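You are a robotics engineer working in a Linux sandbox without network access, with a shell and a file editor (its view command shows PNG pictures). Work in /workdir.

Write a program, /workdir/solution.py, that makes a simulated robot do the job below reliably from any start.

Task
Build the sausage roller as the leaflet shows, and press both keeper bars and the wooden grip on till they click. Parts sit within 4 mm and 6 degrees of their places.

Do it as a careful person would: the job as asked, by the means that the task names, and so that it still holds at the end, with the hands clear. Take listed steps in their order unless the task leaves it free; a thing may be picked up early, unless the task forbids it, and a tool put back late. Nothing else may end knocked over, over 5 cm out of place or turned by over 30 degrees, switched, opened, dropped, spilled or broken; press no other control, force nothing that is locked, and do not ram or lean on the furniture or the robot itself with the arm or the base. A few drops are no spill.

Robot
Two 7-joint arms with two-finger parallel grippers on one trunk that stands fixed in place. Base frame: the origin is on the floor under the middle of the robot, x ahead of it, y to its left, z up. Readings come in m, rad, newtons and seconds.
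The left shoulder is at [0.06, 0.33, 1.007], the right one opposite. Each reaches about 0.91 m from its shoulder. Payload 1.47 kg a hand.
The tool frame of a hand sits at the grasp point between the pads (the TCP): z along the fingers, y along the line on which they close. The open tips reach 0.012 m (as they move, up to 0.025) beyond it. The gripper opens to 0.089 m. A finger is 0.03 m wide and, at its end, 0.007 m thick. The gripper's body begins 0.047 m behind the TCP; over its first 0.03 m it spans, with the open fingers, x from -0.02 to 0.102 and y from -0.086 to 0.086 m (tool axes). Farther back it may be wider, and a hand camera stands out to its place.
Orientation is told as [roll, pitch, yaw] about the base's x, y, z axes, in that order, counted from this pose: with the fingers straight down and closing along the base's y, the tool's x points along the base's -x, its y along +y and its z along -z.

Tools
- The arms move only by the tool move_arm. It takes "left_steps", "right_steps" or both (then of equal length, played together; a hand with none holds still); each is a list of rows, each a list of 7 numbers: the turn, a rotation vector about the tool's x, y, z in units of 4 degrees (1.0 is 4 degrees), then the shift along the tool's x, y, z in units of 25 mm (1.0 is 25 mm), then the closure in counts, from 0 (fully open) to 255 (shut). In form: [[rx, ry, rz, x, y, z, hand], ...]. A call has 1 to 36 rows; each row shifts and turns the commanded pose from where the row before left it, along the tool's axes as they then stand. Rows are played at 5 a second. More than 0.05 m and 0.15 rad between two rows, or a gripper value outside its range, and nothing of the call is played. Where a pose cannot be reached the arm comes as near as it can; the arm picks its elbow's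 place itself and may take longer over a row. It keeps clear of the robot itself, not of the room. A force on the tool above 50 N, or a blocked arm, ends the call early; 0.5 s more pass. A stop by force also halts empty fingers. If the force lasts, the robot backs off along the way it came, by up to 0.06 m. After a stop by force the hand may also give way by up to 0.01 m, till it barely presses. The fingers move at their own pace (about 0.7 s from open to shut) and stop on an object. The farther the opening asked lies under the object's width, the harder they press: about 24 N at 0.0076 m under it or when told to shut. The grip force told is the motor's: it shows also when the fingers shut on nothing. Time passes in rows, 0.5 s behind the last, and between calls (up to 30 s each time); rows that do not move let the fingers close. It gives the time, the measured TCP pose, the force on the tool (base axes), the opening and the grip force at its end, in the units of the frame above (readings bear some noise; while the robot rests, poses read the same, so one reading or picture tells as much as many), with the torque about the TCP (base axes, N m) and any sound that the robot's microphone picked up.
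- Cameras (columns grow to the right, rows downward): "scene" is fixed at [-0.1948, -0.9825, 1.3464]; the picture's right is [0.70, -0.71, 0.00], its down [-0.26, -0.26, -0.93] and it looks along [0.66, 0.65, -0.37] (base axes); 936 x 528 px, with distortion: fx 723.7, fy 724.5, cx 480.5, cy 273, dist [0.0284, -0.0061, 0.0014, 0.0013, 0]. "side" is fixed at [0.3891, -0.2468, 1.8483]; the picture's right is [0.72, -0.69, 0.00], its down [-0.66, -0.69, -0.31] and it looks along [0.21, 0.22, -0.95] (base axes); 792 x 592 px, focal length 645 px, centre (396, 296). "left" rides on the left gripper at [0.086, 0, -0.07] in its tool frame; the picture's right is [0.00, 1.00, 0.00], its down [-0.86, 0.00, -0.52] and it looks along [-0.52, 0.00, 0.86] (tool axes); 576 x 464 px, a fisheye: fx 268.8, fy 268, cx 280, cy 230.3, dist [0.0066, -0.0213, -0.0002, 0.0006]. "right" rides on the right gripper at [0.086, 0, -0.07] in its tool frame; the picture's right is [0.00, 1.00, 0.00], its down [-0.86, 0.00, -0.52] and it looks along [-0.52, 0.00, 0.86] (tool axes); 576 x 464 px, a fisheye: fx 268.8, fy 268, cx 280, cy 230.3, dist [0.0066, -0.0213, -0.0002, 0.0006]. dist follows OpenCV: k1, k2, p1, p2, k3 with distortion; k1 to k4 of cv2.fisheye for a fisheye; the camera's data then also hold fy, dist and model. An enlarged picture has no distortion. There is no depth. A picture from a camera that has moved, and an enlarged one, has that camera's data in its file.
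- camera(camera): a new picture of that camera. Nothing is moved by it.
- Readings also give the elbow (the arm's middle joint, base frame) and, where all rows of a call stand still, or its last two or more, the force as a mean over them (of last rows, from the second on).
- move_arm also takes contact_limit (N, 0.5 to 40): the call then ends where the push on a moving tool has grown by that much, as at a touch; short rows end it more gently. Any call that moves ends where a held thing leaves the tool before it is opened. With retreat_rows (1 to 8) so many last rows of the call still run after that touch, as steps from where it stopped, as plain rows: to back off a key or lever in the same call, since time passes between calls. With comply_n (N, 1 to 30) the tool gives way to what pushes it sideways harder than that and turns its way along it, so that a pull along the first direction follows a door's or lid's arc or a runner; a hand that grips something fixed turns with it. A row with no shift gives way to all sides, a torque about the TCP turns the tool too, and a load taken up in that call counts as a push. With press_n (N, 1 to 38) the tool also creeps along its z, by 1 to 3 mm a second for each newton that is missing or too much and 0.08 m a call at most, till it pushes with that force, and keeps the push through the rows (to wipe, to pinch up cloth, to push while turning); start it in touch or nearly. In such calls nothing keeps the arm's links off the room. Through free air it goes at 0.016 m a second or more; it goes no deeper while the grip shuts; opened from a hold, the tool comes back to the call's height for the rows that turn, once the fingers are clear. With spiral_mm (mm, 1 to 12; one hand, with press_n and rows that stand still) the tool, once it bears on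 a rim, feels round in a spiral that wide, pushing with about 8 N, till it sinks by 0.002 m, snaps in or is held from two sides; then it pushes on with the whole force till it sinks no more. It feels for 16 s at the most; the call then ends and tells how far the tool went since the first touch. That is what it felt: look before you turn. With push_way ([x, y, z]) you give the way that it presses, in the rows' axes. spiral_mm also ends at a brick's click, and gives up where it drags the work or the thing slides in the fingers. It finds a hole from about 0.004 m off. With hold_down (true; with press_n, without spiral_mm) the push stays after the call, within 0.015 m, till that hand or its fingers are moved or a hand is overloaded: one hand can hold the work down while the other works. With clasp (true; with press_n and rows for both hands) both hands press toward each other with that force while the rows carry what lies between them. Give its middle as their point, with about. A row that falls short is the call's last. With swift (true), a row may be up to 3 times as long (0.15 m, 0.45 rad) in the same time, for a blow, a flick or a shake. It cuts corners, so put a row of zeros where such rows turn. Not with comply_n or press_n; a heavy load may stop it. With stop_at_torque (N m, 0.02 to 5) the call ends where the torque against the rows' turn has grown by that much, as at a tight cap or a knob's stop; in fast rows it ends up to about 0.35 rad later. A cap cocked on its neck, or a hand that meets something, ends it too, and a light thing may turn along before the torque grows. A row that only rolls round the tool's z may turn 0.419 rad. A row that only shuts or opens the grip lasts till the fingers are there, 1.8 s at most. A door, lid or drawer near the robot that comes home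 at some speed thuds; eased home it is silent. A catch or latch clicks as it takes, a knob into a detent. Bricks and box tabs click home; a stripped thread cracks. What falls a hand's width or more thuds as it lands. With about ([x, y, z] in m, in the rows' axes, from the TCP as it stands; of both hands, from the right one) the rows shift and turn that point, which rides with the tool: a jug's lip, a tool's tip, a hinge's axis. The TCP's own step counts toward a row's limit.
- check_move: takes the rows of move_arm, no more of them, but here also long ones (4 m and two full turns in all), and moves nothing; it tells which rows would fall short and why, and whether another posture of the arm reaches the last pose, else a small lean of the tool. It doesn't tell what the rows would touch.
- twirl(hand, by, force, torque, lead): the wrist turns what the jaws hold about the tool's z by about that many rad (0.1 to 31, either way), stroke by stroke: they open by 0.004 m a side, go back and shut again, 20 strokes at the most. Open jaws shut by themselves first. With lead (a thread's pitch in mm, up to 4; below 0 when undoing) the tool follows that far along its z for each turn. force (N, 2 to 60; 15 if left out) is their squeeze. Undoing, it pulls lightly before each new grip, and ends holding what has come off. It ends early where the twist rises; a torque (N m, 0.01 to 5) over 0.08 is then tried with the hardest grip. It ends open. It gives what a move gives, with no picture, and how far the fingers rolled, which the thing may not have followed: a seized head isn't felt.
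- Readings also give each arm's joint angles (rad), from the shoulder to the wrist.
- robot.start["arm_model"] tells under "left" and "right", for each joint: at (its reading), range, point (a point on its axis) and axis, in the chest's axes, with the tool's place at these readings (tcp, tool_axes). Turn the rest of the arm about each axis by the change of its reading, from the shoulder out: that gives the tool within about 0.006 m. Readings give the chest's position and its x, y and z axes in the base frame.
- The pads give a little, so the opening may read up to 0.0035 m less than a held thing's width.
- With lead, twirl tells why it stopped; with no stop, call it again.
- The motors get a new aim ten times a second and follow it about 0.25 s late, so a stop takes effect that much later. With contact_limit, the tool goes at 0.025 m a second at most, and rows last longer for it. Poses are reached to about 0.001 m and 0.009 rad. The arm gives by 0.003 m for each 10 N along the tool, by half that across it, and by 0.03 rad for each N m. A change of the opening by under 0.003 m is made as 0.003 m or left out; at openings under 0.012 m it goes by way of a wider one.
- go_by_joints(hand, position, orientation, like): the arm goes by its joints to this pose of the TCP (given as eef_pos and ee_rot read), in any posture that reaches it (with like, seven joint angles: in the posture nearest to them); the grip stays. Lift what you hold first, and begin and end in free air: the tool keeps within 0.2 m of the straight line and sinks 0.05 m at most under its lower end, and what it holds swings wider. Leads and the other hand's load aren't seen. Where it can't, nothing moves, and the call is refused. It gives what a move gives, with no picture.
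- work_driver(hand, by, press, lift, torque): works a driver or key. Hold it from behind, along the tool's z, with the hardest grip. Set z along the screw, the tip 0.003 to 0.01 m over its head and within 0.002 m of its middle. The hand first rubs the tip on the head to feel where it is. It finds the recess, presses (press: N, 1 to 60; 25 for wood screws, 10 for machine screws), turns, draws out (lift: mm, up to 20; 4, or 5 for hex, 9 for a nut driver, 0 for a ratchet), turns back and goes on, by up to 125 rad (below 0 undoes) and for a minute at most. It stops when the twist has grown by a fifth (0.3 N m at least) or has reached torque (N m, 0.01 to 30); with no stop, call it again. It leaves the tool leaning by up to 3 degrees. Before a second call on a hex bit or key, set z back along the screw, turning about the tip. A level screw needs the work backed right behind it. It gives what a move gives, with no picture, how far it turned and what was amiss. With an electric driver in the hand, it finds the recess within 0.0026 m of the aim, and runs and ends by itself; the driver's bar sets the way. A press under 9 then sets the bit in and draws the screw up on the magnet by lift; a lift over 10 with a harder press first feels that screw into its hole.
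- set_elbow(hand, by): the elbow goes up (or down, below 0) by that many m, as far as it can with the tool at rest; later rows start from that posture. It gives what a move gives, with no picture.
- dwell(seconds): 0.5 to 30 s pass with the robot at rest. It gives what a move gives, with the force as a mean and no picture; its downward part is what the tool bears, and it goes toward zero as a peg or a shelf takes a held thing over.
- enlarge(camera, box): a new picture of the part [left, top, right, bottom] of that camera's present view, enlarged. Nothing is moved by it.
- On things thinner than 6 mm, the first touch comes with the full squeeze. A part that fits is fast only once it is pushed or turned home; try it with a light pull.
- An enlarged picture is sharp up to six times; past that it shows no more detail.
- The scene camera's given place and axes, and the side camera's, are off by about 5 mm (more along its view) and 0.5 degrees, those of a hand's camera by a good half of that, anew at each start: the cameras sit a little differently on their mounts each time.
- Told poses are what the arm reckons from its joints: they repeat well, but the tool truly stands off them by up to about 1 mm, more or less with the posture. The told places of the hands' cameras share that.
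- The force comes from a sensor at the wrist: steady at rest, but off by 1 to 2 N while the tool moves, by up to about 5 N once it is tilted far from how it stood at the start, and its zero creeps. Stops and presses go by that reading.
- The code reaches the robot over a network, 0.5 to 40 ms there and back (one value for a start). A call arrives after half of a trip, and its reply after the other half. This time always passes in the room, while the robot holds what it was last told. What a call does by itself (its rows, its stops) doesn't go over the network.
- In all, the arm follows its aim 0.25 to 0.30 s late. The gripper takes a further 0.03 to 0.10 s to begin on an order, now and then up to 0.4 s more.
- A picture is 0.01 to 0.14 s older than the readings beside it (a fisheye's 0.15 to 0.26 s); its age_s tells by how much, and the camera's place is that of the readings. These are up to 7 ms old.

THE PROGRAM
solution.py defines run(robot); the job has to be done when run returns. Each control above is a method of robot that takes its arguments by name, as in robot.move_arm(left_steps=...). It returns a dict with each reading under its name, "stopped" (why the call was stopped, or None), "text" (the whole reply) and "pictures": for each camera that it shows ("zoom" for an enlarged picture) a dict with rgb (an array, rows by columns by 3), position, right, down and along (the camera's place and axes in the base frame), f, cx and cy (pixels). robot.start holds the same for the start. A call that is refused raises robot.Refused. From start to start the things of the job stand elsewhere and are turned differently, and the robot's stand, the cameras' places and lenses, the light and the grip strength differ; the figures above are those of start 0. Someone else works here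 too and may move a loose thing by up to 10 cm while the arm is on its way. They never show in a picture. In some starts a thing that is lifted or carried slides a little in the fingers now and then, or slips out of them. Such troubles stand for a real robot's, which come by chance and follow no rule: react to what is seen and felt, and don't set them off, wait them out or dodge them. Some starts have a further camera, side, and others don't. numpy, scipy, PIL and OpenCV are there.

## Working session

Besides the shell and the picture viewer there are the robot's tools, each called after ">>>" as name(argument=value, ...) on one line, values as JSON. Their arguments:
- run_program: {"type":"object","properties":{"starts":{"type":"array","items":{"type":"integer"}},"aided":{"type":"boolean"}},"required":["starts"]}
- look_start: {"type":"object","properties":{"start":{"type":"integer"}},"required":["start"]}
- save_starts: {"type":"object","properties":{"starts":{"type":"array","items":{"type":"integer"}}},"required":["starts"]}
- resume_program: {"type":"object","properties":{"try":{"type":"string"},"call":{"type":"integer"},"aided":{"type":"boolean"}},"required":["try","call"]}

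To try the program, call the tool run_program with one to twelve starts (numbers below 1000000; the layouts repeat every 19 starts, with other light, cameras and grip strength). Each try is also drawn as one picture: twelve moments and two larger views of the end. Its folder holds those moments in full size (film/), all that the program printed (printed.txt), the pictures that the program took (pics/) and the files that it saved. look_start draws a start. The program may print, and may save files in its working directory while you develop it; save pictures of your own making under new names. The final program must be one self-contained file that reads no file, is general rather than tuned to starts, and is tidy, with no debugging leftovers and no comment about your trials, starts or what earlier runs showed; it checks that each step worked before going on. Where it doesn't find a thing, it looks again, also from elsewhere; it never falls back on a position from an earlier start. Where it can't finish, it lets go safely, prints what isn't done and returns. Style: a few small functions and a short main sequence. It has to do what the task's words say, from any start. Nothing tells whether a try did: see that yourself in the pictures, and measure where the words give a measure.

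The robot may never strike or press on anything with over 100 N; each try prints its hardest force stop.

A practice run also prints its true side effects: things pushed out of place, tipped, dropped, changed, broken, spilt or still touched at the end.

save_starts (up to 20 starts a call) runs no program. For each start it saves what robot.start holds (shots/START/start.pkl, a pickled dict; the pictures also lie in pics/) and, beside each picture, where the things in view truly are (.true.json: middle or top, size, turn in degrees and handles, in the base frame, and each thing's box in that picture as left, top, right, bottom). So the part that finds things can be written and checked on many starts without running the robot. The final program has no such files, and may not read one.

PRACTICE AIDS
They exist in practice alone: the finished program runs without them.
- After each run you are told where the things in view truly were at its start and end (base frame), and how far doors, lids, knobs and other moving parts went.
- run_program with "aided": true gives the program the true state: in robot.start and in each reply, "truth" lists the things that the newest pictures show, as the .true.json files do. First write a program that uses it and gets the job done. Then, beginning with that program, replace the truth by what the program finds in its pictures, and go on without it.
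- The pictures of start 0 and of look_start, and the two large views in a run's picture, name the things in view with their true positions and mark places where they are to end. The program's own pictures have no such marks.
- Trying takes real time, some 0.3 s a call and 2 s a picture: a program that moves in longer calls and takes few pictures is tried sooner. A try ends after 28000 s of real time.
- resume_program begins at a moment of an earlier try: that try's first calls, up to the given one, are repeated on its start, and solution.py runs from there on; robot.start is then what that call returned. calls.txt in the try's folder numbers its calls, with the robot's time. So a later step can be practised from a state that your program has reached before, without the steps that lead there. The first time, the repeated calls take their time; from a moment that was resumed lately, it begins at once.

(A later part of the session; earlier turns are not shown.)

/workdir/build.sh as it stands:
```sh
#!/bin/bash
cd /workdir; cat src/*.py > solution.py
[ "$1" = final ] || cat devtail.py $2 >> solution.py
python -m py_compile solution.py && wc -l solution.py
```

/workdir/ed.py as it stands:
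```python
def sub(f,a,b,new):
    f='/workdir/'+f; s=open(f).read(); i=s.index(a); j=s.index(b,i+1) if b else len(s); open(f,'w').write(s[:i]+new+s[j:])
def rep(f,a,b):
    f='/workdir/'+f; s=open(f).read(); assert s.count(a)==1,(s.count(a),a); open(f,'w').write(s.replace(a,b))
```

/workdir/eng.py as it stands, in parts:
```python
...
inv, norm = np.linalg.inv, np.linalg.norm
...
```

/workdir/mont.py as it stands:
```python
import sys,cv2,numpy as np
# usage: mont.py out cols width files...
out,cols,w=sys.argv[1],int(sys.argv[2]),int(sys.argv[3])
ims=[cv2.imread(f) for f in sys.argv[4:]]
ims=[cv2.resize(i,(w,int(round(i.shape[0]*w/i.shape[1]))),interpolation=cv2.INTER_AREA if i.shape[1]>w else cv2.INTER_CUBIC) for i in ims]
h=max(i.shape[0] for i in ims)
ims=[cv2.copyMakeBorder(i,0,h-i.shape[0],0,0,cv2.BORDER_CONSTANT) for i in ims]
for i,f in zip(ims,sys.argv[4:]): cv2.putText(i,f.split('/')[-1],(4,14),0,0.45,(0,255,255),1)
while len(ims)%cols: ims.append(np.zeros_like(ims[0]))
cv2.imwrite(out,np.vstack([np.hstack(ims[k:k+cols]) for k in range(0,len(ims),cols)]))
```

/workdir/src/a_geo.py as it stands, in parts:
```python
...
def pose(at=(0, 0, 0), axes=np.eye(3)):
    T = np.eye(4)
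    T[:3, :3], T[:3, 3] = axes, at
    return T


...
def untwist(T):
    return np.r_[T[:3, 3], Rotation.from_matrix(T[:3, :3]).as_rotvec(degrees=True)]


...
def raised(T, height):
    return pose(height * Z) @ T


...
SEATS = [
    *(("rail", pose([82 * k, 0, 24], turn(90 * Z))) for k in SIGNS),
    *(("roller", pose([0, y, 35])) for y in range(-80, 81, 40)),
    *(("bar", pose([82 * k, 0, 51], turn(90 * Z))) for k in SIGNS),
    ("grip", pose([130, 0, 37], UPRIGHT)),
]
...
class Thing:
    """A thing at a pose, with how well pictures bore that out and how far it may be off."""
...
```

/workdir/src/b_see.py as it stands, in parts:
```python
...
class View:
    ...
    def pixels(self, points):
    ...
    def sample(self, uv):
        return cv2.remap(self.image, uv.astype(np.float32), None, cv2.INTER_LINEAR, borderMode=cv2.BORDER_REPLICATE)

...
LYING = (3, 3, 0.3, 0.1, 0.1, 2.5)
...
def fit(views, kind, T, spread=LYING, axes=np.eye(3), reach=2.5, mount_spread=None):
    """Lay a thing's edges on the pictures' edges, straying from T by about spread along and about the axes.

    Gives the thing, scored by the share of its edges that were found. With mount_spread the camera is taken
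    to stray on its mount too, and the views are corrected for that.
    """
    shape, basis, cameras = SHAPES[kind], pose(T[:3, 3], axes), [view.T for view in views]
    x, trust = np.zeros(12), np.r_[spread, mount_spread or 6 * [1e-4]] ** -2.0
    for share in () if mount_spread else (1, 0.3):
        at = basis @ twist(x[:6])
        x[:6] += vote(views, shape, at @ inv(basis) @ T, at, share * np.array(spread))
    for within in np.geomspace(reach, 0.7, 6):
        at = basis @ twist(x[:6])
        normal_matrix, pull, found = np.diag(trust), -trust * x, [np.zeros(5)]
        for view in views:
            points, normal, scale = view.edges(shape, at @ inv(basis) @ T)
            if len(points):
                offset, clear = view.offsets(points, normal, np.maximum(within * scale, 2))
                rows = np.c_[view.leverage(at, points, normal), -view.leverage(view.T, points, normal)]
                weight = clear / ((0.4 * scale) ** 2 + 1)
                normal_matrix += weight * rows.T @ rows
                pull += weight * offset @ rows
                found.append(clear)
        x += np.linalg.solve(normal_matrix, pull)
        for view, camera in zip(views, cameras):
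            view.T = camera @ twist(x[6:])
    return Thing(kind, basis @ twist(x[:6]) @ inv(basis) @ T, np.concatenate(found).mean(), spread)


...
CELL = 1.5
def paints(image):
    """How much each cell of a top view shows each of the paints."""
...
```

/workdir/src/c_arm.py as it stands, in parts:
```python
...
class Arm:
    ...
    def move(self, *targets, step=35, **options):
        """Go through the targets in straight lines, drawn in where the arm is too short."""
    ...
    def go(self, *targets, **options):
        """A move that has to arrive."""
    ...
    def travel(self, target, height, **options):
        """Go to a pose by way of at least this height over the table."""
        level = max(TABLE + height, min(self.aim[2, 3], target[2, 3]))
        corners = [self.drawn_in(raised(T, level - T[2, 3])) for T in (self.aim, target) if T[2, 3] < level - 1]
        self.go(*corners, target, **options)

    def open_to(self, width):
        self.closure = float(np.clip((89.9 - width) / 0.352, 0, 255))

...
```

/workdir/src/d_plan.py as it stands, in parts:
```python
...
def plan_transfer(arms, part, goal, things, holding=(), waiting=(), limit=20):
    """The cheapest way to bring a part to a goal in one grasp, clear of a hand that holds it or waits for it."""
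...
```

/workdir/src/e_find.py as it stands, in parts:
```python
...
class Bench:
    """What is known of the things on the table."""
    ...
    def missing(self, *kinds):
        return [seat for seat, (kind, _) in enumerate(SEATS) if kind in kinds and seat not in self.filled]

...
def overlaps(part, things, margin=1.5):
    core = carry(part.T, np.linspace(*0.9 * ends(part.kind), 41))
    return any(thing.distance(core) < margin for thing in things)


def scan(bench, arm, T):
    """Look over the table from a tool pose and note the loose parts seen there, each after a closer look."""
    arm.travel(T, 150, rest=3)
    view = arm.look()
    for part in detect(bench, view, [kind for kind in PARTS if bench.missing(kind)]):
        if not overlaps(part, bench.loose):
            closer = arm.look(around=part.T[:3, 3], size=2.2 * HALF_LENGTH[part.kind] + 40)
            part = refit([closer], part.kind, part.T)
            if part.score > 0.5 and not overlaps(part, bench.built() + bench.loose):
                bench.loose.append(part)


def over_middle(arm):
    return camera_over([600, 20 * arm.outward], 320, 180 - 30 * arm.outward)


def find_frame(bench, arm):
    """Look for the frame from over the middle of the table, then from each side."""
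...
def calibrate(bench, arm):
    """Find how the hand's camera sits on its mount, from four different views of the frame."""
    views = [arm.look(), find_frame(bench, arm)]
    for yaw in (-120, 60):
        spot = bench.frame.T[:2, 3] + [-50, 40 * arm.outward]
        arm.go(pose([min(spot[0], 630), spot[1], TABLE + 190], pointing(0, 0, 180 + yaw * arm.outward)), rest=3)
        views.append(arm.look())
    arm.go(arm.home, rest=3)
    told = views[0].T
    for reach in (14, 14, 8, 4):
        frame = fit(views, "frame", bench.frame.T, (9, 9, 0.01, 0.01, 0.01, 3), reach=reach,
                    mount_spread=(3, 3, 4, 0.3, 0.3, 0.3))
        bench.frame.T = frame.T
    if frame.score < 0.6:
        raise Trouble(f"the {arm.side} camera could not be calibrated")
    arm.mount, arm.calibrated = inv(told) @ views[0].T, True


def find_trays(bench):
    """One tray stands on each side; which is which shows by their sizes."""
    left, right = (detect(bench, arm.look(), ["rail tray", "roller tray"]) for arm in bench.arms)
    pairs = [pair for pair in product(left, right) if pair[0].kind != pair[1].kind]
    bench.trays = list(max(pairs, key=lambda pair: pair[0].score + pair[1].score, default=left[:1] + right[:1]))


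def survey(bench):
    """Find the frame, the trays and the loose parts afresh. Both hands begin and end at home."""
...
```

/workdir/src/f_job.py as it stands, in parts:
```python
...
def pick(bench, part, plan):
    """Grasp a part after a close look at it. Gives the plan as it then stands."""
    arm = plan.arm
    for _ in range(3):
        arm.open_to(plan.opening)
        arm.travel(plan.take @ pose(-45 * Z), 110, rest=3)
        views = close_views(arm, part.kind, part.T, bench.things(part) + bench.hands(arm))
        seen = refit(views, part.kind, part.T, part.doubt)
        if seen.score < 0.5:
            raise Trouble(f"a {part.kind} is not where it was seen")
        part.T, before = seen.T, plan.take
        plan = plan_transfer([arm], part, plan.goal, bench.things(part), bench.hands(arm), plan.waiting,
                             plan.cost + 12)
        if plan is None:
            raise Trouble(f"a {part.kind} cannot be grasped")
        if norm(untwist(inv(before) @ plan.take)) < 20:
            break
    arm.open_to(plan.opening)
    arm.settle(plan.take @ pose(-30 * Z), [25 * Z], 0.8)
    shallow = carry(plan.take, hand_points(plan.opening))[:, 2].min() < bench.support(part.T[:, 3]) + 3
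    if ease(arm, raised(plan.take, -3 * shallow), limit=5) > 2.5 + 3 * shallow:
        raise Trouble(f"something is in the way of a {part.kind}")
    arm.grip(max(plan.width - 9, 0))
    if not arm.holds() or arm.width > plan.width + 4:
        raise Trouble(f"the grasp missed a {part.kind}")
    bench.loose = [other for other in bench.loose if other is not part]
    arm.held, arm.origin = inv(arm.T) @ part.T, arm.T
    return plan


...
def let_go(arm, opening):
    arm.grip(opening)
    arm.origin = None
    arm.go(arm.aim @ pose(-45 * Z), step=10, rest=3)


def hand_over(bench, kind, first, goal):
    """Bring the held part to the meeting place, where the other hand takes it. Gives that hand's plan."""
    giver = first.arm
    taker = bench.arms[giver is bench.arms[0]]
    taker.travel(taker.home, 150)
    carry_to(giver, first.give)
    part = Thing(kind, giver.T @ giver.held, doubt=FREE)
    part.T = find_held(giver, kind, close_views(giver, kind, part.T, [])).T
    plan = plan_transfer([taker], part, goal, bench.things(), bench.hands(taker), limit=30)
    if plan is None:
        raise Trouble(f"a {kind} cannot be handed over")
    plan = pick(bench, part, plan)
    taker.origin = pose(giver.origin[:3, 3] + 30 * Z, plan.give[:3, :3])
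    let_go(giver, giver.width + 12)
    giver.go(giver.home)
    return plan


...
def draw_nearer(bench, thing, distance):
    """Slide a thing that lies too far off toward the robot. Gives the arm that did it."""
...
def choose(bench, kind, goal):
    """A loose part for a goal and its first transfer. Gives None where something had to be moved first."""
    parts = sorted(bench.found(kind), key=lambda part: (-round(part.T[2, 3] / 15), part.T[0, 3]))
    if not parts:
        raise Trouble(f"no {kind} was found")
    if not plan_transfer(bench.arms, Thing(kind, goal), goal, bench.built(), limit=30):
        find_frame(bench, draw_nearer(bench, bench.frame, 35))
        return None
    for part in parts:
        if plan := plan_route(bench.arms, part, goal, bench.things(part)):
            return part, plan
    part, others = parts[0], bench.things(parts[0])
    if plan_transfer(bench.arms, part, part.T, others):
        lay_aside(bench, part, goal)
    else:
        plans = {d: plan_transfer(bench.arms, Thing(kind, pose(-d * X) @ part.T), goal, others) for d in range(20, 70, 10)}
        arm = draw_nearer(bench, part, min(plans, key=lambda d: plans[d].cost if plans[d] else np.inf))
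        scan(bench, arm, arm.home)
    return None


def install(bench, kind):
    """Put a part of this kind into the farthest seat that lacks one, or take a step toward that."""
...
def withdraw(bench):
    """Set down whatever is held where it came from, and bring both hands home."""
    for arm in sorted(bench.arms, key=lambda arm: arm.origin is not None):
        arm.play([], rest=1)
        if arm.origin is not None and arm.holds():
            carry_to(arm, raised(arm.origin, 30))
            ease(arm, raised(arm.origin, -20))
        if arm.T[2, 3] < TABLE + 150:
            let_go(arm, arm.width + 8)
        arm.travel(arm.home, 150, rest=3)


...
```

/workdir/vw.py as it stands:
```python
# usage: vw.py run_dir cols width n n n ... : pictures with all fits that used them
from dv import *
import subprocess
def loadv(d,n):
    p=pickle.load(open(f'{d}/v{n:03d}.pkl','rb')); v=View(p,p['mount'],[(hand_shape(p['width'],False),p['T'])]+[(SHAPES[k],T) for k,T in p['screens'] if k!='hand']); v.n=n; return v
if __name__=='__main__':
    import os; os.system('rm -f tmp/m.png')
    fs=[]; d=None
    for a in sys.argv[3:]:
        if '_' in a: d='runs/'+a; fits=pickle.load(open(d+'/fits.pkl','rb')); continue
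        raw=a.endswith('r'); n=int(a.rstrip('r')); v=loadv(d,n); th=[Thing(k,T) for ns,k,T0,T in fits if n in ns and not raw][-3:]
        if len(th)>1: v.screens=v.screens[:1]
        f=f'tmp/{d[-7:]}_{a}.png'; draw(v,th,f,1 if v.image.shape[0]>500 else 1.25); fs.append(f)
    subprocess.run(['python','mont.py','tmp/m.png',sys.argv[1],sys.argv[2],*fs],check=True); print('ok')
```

```bash
cd /workdir && cat > p.py <<'EOF'
from ed import *
sub('src/f_job.py','        plans = {d:','        scan(bench, arm, arm.home)\n    return None','''        nearer = {distance: Thing(kind, pose(-distance * X) @ part.T) for distance in range(20, 70, 10)}
        plans = {distance: plan_transfer(bench.arms, spot, goal, others) for distance, spot in nearer.items()
                 if not overlaps(spot, others, 7)}
        arm = draw_nearer(bench, part, min(filter(plans.get, plans), key=lambda d: plans[d].cost, default=30))
''')
EOF
python p.py; cat > dev_grip.py <<'EOF'
def _run(robot):
    bench = Bench(robot); withdraw(bench); survey(bench)
    for _ in range(3):
        if bench.missing('grip'): install(bench, 'grip')
    # pull test
    arm = bench.arms[1]
    if not bench.missing('grip'):
        g = Thing('grip', bench.frame.T @ SEATS[-1][1], doubt=LYING)
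        p = plan_transfer([arm], g, g.T, [bench.frame]); p = pick(bench, g, p)
        for k in range(4): arm.move(raised(arm.aim, 1.5), rest=2)
        arm.move(raised(arm.aim, -6), rest=2); let_go(arm, 40)
    withdraw(bench)
EOF
./build.sh dev dev_grip.py
```

```text
1214 solution.py
```

>>> run_program(starts=[4,3,9,14], aided=true)

```text
start 4: the program ran to its end; ended at 132 s after 85 calls; force stops 0; side effects: none; picture: runs/012_start4/film.png
truly, at the start (base frame, m): sausage roller frame middle [0.665, -0.051, 0.767], turned -94.0 degrees; notched side rail middle [0.668, 0.383, 0.764], turned -1.0 degrees; notched side rail middle [0.668, 0.338, 0.764], turned -1.0 degrees; steel roller middle [0.558, -0.352, 0.755], turned -84.0 degrees; steel roller middle [0.61, -0.346, 0.755], turned -84.0 degrees; steel roller middle [0.662, -0.34, 0.755], turned -84.0 degrees; steel roller middle [0.713, -0.334, 0.755], turned -84.0 degrees; steel roller middle [0.765, -0.328, 0.755], turned -84.0 degrees; black keeper bar middle [0.667, 0.293, 0.751], turned -91.0 degrees; black keeper bar middle [0.667, 0.248, 0.751], turned -91.0 degrees; wooden roller grip middle [0.703, 0.195, 0.758], turned 138.0 degrees
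truly, at the end (base frame, m): sausage roller frame middle [0.665, -0.051, 0.767], turned -94.0 degrees; notched side rail middle [0.668, 0.383, 0.764], turned -1.0 degrees; notched side rail middle [0.668, 0.338, 0.764], turned -1.0 degrees; steel roller middle [0.558, -0.352, 0.755], turned -84.0 degrees; steel roller middle [0.61, -0.346, 0.755], turned -84.0 degrees; steel roller middle [0.662, -0.34, 0.755], turned -84.0 degrees; steel roller middle [0.713, -0.334, 0.755], turned -84.0 degrees; steel roller middle [0.765, -0.328, 0.755], turned -84.0 degrees; black keeper bar middle [0.667, 0.293, 0.751], turned -91.0 degrees; black keeper bar middle [0.667, 0.248, 0.751], turned -91.0 degrees; wooden roller grip middle [0.658, -0.155, 0.779], turned 4.0 degrees; roller tray middle [0.662, -0.34, 0.747], turned -84.0 degrees; roller rail tray middle [0.667, 0.29, 0.751], turned -91.0 degrees; sausage roller leaflet middle [0.93, -0.05, 0.873], turned -90.0 degrees
EXC Trouble('a grip cannot be grasped')
calls 85 cpu 17

start 3: the program ran to its end; ended at 87 s after 51 calls; force stops 0; side effects: none; picture: runs/012_start3/film.png
truly, at the start (base frame, m): sausage roller frame middle [0.66, -0.001, 0.767], turned 4.0 degrees; notched side rail middle [0.663, 0.425, 0.764], turned 4.0 degrees; notched side rail middle [0.666, 0.38, 0.764], turned 4.0 degrees; steel roller middle [0.558, -0.327, 0.755], turned -94.0 degrees; steel roller middle [0.61, -0.331, 0.755], turned -94.0 degrees; steel roller middle [0.662, -0.335, 0.755], turned -94.0 degrees; steel roller middle [0.714, -0.339, 0.755], turned -94.0 degrees; steel roller middle [0.765, -0.342, 0.755], turned -94.0 degrees; black keeper bar middle [0.669, 0.335, 0.751], turned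 -86.0 degrees; black keeper bar middle [0.672, 0.29, 0.751], turned -86.0 degrees; wooden roller grip middle [0.577, 0.229, 0.758], turned 27.0 degrees
truly, at the end (base frame, m): sausage roller frame middle [0.66, -0.001, 0.767], turned 4.0 degrees; notched side rail middle [0.663, 0.425, 0.764], turned 4.0 degrees; notched side rail middle [0.666, 0.38, 0.764], turned 4.0 degrees; steel roller middle [0.558, -0.327, 0.755], turned -94.0 degrees; steel roller middle [0.61, -0.331, 0.755], turned -94.0 degrees; steel roller middle [0.662, -0.335, 0.755], turned -94.0 degrees; steel roller middle [0.714, -0.339, 0.755], turned -94.0 degrees; steel roller middle [0.765, -0.342, 0.755], turned -94.0 degrees; black keeper bar middle [0.669, 0.335, 0.751], turned -86.0 degrees; black keeper bar middle [0.672, 0.29, 0.751], turned -86.0 degrees; wooden roller grip middle [0.577, 0.229, 0.758], turned 27.0 degrees; roller tray middle [0.662, -0.335, 0.747], turned -94.0 degrees; roller rail tray middle [0.67, 0.332, 0.751], turned -86.0 degrees
EXC Trouble('no grip was found')
calls 51 cpu 19

start 9: the program ran to its end; ended at 136 s after 82 calls; force stops 0; side effects: none; picture: runs/012_start9/film.png
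truly, at the start (base frame, m): sausage roller frame middle [0.669, -0.015, 0.767], turned -87.0 degrees; notched side rail middle [0.664, 0.4, 0.764], turned 2.0 degrees; notched side rail middle [0.666, 0.355, 0.764], turned 2.0 degrees; steel roller middle [0.572, -0.323, 0.755], turned -88.0 degrees; steel roller middle [0.624, -0.321, 0.755], turned -88.0 degrees; steel roller middle [0.676, -0.32, 0.755], turned -88.0 degrees; steel roller middle [0.728, -0.318, 0.755], turned -88.0 degrees; steel roller middle [0.778, -0.289, 0.756], turned 91.0 degrees; black keeper bar middle [0.668, 0.31, 0.751], turned -88.0 degrees; black keeper bar middle [0.67, 0.265, 0.751], turned -88.0 degrees; wooden roller grip middle [0.724, 0.204, 0.758], turned -174.0 degrees; roller rail tray middle [0.668, 0.307, 0.751], turned -88.0 degrees; roller tray middle [0.676, -0.32, 0.747], turned -88.0 degrees
truly, at the end (base frame, m): sausage roller frame middle [0.669, -0.015, 0.767], turned -87.0 degrees; notched side rail middle [0.664, 0.4, 0.764], turned 2.0 degrees; notched side rail middle [0.666, 0.355, 0.764], turned 2.0 degrees; steel roller middle [0.572, -0.323, 0.755], turned -88.0 degrees; steel roller middle [0.624, -0.321, 0.755], turned -88.0 degrees; steel roller middle [0.676, -0.32, 0.755], turned -88.0 degrees; steel roller middle [0.728, -0.318, 0.755], turned -88.0 degrees; steel roller middle [0.778, -0.289, 0.756], turned 91.0 degrees; black keeper bar middle [0.668, 0.31, 0.751], turned -88.0 degrees; black keeper bar middle [0.67, 0.265, 0.751], turned -88.0 degrees; wooden roller grip middle [0.674, -0.119, 0.779], turned 25.0 degrees; roller tray middle [0.676, -0.32, 0.747], turned -88.0 degrees; roller rail tray middle [0.668, 0.307, 0.751],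 turned -88.0 degrees; sausage roller leaflet middle [0.93, 0.0, 0.873], turned -90.0 degrees
EXC Trouble('a grip cannot be grasped')
calls 82 cpu 19

start 14: the program ran to its end; ended at 142 s after 84 calls; force stops 0; side effects: none; picture: runs/012_start14/film.png
truly, at the start (base frame, m): sausage roller frame middle [0.704, 0.061, 0.767], turned 93.0 degrees; notched side rail middle [0.691, 0.443, 0.764], turned 0.0 degrees; notched side rail middle [0.691, 0.398, 0.764], turned 0.0 degrees; steel roller middle [0.604, -0.208, 0.755], turned -89.0 degrees; steel roller middle [0.656, -0.207, 0.755], turned -89.0 degrees; steel roller middle [0.708, -0.206, 0.755], turned -89.0 degrees; steel roller middle [0.76, -0.205, 0.755], turned -89.0 degrees; steel roller middle [0.812, -0.205, 0.755], turned -89.0 degrees; black keeper bar middle [0.69, 0.353, 0.751], turned -90.0 degrees; black keeper bar middle [0.69, 0.308, 0.751], turned -90.0 degrees; wooden roller grip middle [0.652, 0.259, 0.758], turned -21.0 degrees
truly, at the end (base frame, m): sausage roller frame middle [0.704, 0.061, 0.767], turned 93.0 degrees; notched side rail middle [0.691, 0.443, 0.764], turned 0.0 degrees; notched side rail middle [0.691, 0.398, 0.764], turned 0.0 degrees; steel roller middle [0.604, -0.208, 0.755], turned -89.0 degrees; steel roller middle [0.656, -0.207, 0.755], turned -89.0 degrees; steel roller middle [0.708, -0.206, 0.755], turned -89.0 degrees; steel roller middle [0.76, -0.205, 0.755], turned -89.0 degrees; steel roller middle [0.812, -0.205, 0.755], turned -89.0 degrees; black keeper bar middle [0.69, 0.353, 0.751], turned -90.0 degrees; black keeper bar middle [0.69, 0.308, 0.751], turned -90.0 degrees; wooden roller grip middle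 [0.7, 0.165, 0.779], turned -146.0 degrees; roller rail tray middle [0.69, 0.35, 0.751], turned -90.0 degrees; sausage roller leaflet middle [0.968, 0.065, 0.873], turned -91.0 degrees; roller tray middle [0.709, -0.206, 0.747], turned -89.0 degrees
EXC Trouble('a grip cannot be grasped')
calls 84 cpu 19
```

```bash
cd /workdir && awk '/INSTALL/{f=1} /Traceback/{f=0} f' runs/012_start4/log.txt | cut -c1-200; grep -A12 PRESS runs/012_start9/log.txt | cut -c1-200;  grep -A7 PRESS runs/012_start14/log.txt | cut -c1-200; grep -E "detect|refit" runs/012_start3/log.txt | tail -22 | cut -c1-200 | grep -i grip
```

```text
INSTALL grip #39
PICK grip(702.6,193.0,757.0|-0.0,-3.0,-41.5) #39
  #40 t70 l n13 (683.8,209.6,816.4|0.0,3.0,138.4) w33.5 F[ 0.   0.  -0.3]    
    refit [41, 42] grip (702.3,194.2,756.6|-0.0,-3.1,-41.8) moved [-1.05  0.66 -0.42 -0.01 -0.06 -0.22] 0.75
  #43 t72 l n4 (683.5,211.0,800.7|0.0,3.0,138.4) w33.5 F[ 0.1  0.  -0.1]    
  #44 t73 l n3 (684.2,210.3,800.7|0.0,3.0,138.4) w33.5 F[ 0.1 -0.2 -0.2]    
  #45 t77 l n15 (686.1,209.4,769.5|0.0,2.9,138.4) w34.1 F[-1.3  0.3  3.5] conta5   
  #46 t78 l n2 (686.2,208.4,770.2|0.0,3.0,138.3) w24.1 F[-0.9 -0.4  4.7]    
HAND_OVER grip #46
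  #47 t79 r n1 (572.0,-350.1,980.6|-0.2,25.1,-180.0) w88.8 F[-0.4  0.5  0.1]    
  #48 t80 l n4 (685.0,209.2,792.3|0.0,2.9,138.2) w24.1 F[ 0.2 -0.2 -0.5]    
  #49 t85 l n19 (640.0,219.9,844.0|-0.3,45.0,89.8) w24.1 F[ 0.1 -0.2 -0.7]    
    fit [50, 51] grip (639.1,194.5,849.0|0.6,-46.4,-90.6) moved [ 0.73 -0.99  0.35 -0.   -1.32 -0.22] 0.81
    fit [50, 51] grip (639.0,194.6,849.0|0.6,-46.4,-90.6) moved [ 0.02 -0.02  0.03 -0.   -0.03  0.01] 0.81
PICK grip(639.0,194.6,849.0|0.6,-46.4,-90.6) #51
  #52 t89 r n18 (638.9,140.4,904.9|0.5,43.4,-89.8) w44.5 F[-0.7 -0.1  0.2]    
    refit [53, 54] grip (639.6,193.4,849.8|0.4,-46.8,-90.3) moved [ 1.36  0.52 -0.31  0.01 -0.44  0.16] 0.81
  #55 t91 r n4 (638.9,149.7,895.7|0.5,43.3,-89.8) w44.5 F[-0.5  0.1  0.1]    
  #56 t94 r n13 (640.2,170.0,873.9|0.5,43.3,-89.8) w44.5 F[-0.3  0.5 -0.1] conta5   
  #57 t95 r n2 (639.7,169.9,873.8|0.1,42.9,-90.1) w28.9 F[-0.9 -0.1  0.5]    
LET_GO 36.1 #57
  #58 t96 l n2 (640.1,220.1,844.1|-0.4,45.0,89.8) w36.0 F[ 0.  -0.2 -0.5]    
  #59 t98 l n8 (639.7,252.1,876.2|-0.4,45.0,89.8) w36.0 F[ 0.  -0.2 -0.5]    
  #60 t102 l n15 (572.2,350.6,980.1|0.2,25.1,-180.0) w36.0 F[ 0.1 -0.2  0.1]    
  #61 t104 r n4 (639.5,170.1,899.4|0.2,42.9,-90.0) w28.9 F[-0.5 -0.1 -0.2]    
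  #62 t108 r n20 (658.6,-155.7,848.4|0.1,0.4,-163.5) w28.9 F[-0.4  0.4 -0.1]    
ALIGN grip #62
    fit [63, 64] grip (659.2,-156.2,813.3|11.8,-88.7,-175.1) moved [-1.53  0.83 -0.71 -0.    0.58 -0.05] 0.81
    fit [63, 64] grip (659.2,-156.2,813.3|11.5,-88.7,-174.7) moved [-0.03  0.01 -0.03 -0.    0.03  0.  ] 0.81
    fit [63, 64] frame (665.6,-26.1,741.4|0.1,-0.0,-93.8) moved [ 0.35 -0.51  1.35  0.09 -0.    0.02] 0.84
    astray 2.9 5.9
  #65 t110 r n3 (657.5,-155.0,842.2|0.0,-0.6,-164.1) w28.9 F[-0.4  0.5 -0.2]    
    fit [66, 67] grip (657.7,-155.4,807.1|85.1,-89.9,111.0) moved [ 0.03 -0.16  0.31 -0.   -0.28  0.02] 0.81
    fit [66, 67] grip (657.7,-155.4,807.1|100.5,-89.9,95.6) moved [ 0.01 -0.    0.02 -0.   -0.03  0.  ] 0.81
    fit [66, 67] frame (665.7,-26.0,741.3|0.2,-0.0,-93.8) moved [-0.1   0.   -0.06  0.08 -0.02 -0.02] 0.86
    astray 1.0 -0.2
  #68 t111 r n3 (657.0,-155.7,842.5|-0.0,-0.5,-164.1) w28.9 F[-0.1  0.9 -0.6]    
  #69 t114 r n13 (656.8,-155.6,815.1|0.0,-0.6,-164.1) w28.9 F[-0.5  0.2  2.7] conta6   
IS_SEATED grip #69
    fit [70, 71] grip (656.5,-156.1,779.6|166.1,-89.4,30.1) moved [ 1.25  0.27 -0.6  -0.   -0.72 -0.06] 0.82
    fit [70, 71] frame (665.5,-26.1,741.2|0.2,0.0,-93.8) moved [ 0.17 -0.15 -0.14  0.01  0.04 -0.04] 0.87
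    astray 0.8 1.5
LET_GO 36.5 #71
  #72 t116 r n2 (656.5,-155.5,813.4|0.0,-0.6,-164.1) w36.4 F[-0.4  0.5  0.1]    
  #73 t118 r n8 (656.7,-155.3,858.5|-0.0,-0.5,-164.1) w36.4 F[-0.4  0.1  0.1]    
IS_SEATED grip #73
    fit [74, 75] grip (657.1,-156.2,779.6|175.8,-89.4,20.4) moved [ 1.45  0.41  0.25  0.   -0.82 -0.  ] 0.76
    fit [74, 75] frame (665.8,-26.3,741.3|0.2,0.0,-93.8) moved [ 0.11  0.33  0.14  0.03  0.02 -0.01] 0.82
    astray 0.5 1.4
PRESS_HOME #75
  #76 t119 r n2 (656.6,-155.3,858.4|-0.0,-0.5,-164.1) w0.0 F[-0.3  0.1  0.3]    
  #77 t121 r n4 (643.5,-159.7,857.8|-0.0,-0.5,-164.1) w0.0 F[-0.7  0.7  0.6]    
  #78 t123 r n10 (643.3,-160.0,837.2|-0.0,-0.5,-164.1) w0.0 F[-0.4  0.1  1.5] conta3   
  #79 t126 r n8 (645.6,-159.6,835.7|-0.2,0.4,-164.2) w0.0 F[-8.5 -2.3 21.1] press24 push_[0.007999914666939733, 0.0, 0.9999680001706663]  {'heard': 'snap'} heard: snap
  #80 t128 r n10 (643.9,-160.1,865.6|-0.3,-0.3,-164.1) w0.0 F[-0.6  0.5 -0.6]    
  #81 t129 r n2 (643.8,-160.1,865.5|-0.2,-0.3,-164.1) w0.0 F[-0.6  0.5 -0.6]    
  #82 t131 r n5 (644.5,-159.8,881.3|-0.3,-0.3,-164.1) w0.0 F[-0.3  0.9  0.3]    
PICK grip(657.0,-156.0,778.2|80.2,-89.8,-174.1) #82
  #83 t132 r n4 (656.7,-155.3,856.4|0.3,0.2,-163.7) w43.6 F[-0.5  0.5 -0.3]    
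    refit [84, 85] grip (657.1,-156.2,778.2|79.6,-89.8,-173.4) moved [ 0.04  0.09 -0.18  0.02  0.    0.  ] 0.66
TROUBLE a grip cannot be grasped
PRESS_HOME #72
  #73 t124 r n2 (671.8,-119.9,862.5|0.5,-0.1,-163.0) w0.0 F[ 0.  -0.2 -0.1]    
  #74 t125 r n4 (660.1,-124.2,859.0|0.5,0.0,-163.0) w0.0 F[0.4 0.1 0. ]    
  #75 t128 r n10 (660.4,-124.0,837.8|0.5,0.0,-163.0) w0.0 F[-0.1 -0.3  0.8] conta3   
  #76 t130 r n8 (662.5,-122.7,836.8|0.5,1.1,-163.1) w0.0 F[-3.4 -2.1 24. ] press24 push_[-2.168404344971009e-19, -0.007999914666939733, 0.9999680001706663]  {'heard': 'snap'} heard: snap
  #77 t132 r n10 (661.2,-123.2,864.9|0.2,0.0,-162.6) w0.0 F[0.1 0.1 0. ]    
  #78 t133 r n2 (661.2,-123.3,864.8|0.2,0.0,-162.6) w0.0 F[ 0.1  0.1 -0.2]    
  #79 t135 r n5 (660.8,-123.0,882.8|0.6,0.5,-163.4) w0.0 F[ 0.2 -0.2 -0.1]    
PICK grip(673.7,-119.7,780.0|94.4,-89.6,178.1) #79
  #80 t136 r n4 (673.8,-120.2,858.5|0.2,0.6,-167.4) w43.5 F[ 0.1 -0.2  0.3]    
    refit [81, 82] grip (673.4,-119.9,780.0|94.4,-89.6,178.1) moved [ 0.02 -0.31 -0.12  0.    0.   -0.  ] 0.59
TROUBLE a grip cannot be grasped
Traceback (most recent call last):
PRESS_HOME #73
  #74 t126 r n2 (672.1,142.6,857.3|-0.1,29.7,-142.7) w0.0 F[-0.2  0.6 -0.2]    
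  #75 t128 r n6 (700.4,163.0,861.0|-0.1,29.7,-142.7) w0.0 F[-0.1  0.6  0. ]    
  #76 t130 r n10 (700.5,163.4,841.6|-0.1,29.8,-142.7) w0.0 F[-0.2  0.3  2.5] conta3   
  #77 t133 r n8 (703.4,165.6,841.1|-0.1,31.2,-142.7) w0.0 F[-4.9 -3.4 22.8] press24 push_[-0.4968801378437368, 0.0017356372022632738, 0.867817444039869]   
  #78 t135 r n8 (704.7,166.0,840.2|-0.1,31.6,-142.7) w0.0 F[-7.6 -5.2 30. ] press30 push_[-0.5175627041472342, 0.001711289421581913, 0.8556435699310305]  {'heard': 'snap'} heard: snap
  #79 t137 r n10 (701.0,163.1,851.4|-0.1,29.7,-142.7) w0.0 F[-0.2  0.7 -0.2]    
  #80 t138 r n2 (701.0,163.2,851.6|-0.1,29.7,-142.7) w0.0 F[-0.2  0.8 -0.3]    
    detect 24 bar(669,334,751|-176)0.84 bar(672,289,751|-176)0.82 rail(667,379,764|4)0.77 rail(664,424,764|4)0.68 grip(579,230,757|33)0.53 grip(569,237,777|171)0.41
    refit [29] grip (577.9,228.9,757.3|-0.0,-3.0,33.4) moved [-1.58 -0.2   0.02  0.04 -0.01  0.75] 0.41
    refit [30] grip (568.2,236.3,777.0|-116.1,-90.0,136.1) moved [ 0.03 -0.58  0.83  0.    0.    0.  ] 0.27
```

```bash
cd /workdir && cat > t10.py <<'EOF'
from vw import *
d,n,kind=sys.argv[1],int(sys.argv[2]),sys.argv[3]
v=loadv('runs/'+d,n); centre=[700,v.T[1,3]]
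steps=CELL*(np.arange(330)-165)
ground=np.stack(np.meshgrid(centre[0]+steps,centre[1]+steps,756,indexing='ij'),-1)[:,:,0]
uv=v.pixels(ground); im=v.sample(uv); m=paints(im)
a=np.clip(np.exp(im)-20,0,255)[:,:,::-1].astype('u1'); 
cv2.imwrite('tmp/a.png',cv2.resize(np.hstack([a,*[cv2.cvtColor((255*m[k]).astype('u1'),cv2.COLOR_GRAY2BGR) for k in kind.split(',')]]),None,fx=1.6,fy=1.6))
EOF
python t10.py 012_start3 24 red && python vw.py 2 400 012_start3 29 24r && python -c "
import cv2,numpy as np
a=cv2.imread('tmp/a.png');b=cv2.imread('tmp/m.png');b=cv2.copyMakeBorder(b,0,0,0,a.shape[1]-b.shape[1],0);cv2.imwrite('tmp/m.png',np.vstack([a,b]))"
```

```text
ok
```

View /workdir/tmp/m.png

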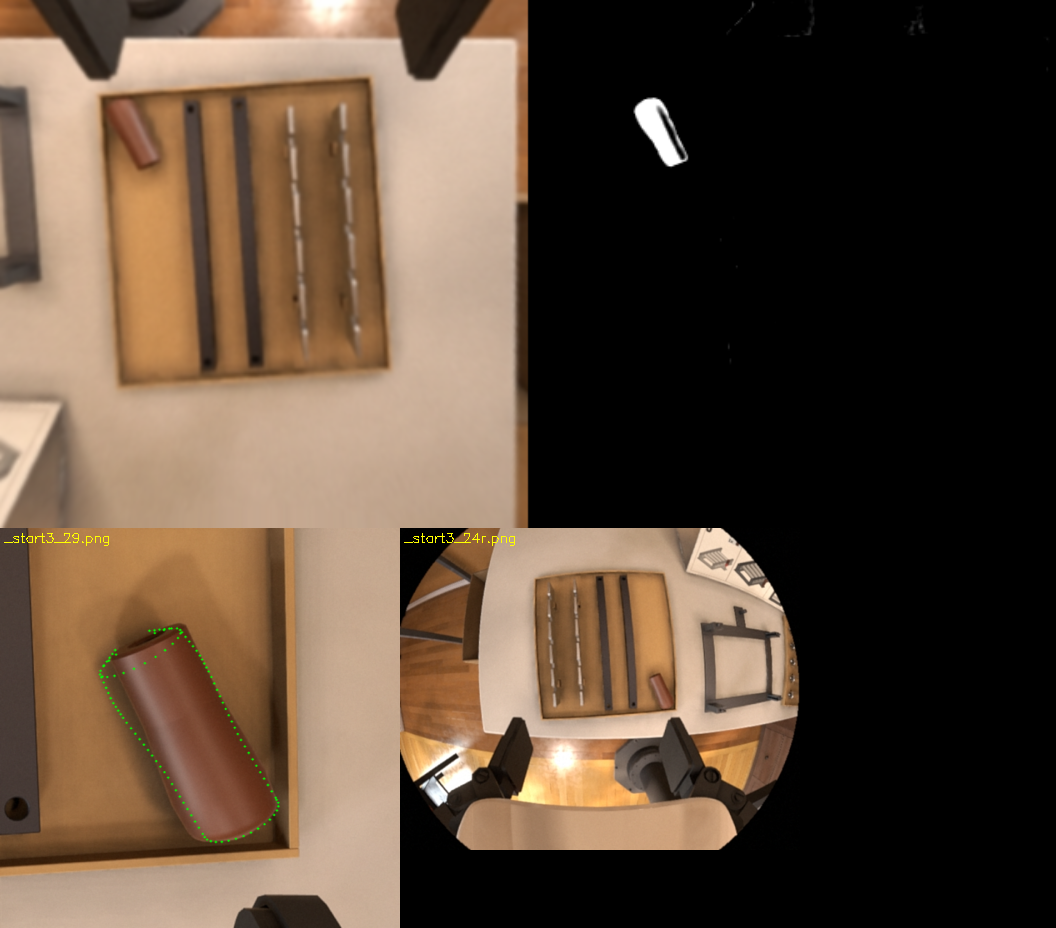

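```bash
cd /workdir && cat > p.py <<'EOF'
from ed import *
rep('src/b_see.py','''    x, trust = np.zeros(12), np.r_[spread, mount_spread or 6 * [1e-4]] ** -2.0
''','''    sigma = np.r_[spread[:3], np.multiply(spread[3:], 3 if kind == "grip" else 1), mount_spread or 6 * [1e-4]]
    x, trust = np.zeros(12), sigma ** -2
''')
rep('src/b_see.py','share * np.array(spread))','share * sigma[:6])')
rep('src/c_arm.py','''    def open_to(''','''    def park(self):
        if norm(untwist(inv(self.home) @ self.T)) > 5:
            self.travel(self.home, 150, rest=3)

    def open_to(''')
rep('src/f_job.py','''    taker.travel(taker.home, 150)
''','')
rep('src/f_job.py','    giver.go(giver.home)\n','    giver.park()\n')
rep('src/f_job.py','        arm.travel(arm.home, 150, rest=3)\n','        arm.park()\n')
rep('src/f_job.py','''    arm = plan.arm
    for _ in range(3):
        arm.open_to''','''    arm = plan.arm
    for other in bench.arms:
        if other is not arm and other.origin is None:
            other.park()
    for _ in range(3):
        arm.open_to''')
rep('src/e_find.py','''        scan(bench, arm, T)
        arm.go(arm.home, rest=3)''','''        scan(bench, arm, T)
        arm.park()''')
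rep('src/e_find.py','''    arm.go(arm.home, rest=3)
    told''','''    arm.park()
    told''')
rep('src/e_find.py','''    find_trays(bench)
    bench.loose = []
    for arm in bench.arms:
        scan(bench, arm, arm.home)
    for arm, T in ((left, over_middle(left)), *((arm, pose(240 * arm.outward * Y) @ arm.home) for arm in bench.arms)):
''','''    find_trays(bench)
    bench.loose = []
    find_frame(bench, left)
    for arm, T in ((left, left.aim), (left, left.home), (right, right.home)):
        scan(bench, arm, T)
    for arm, T in ((arm, pose(240 * arm.outward * Y) @ arm.home) for arm in bench.arms):
''')
EOF
python p.py; ./build.sh dev
```

```text
1210 solution.py
```

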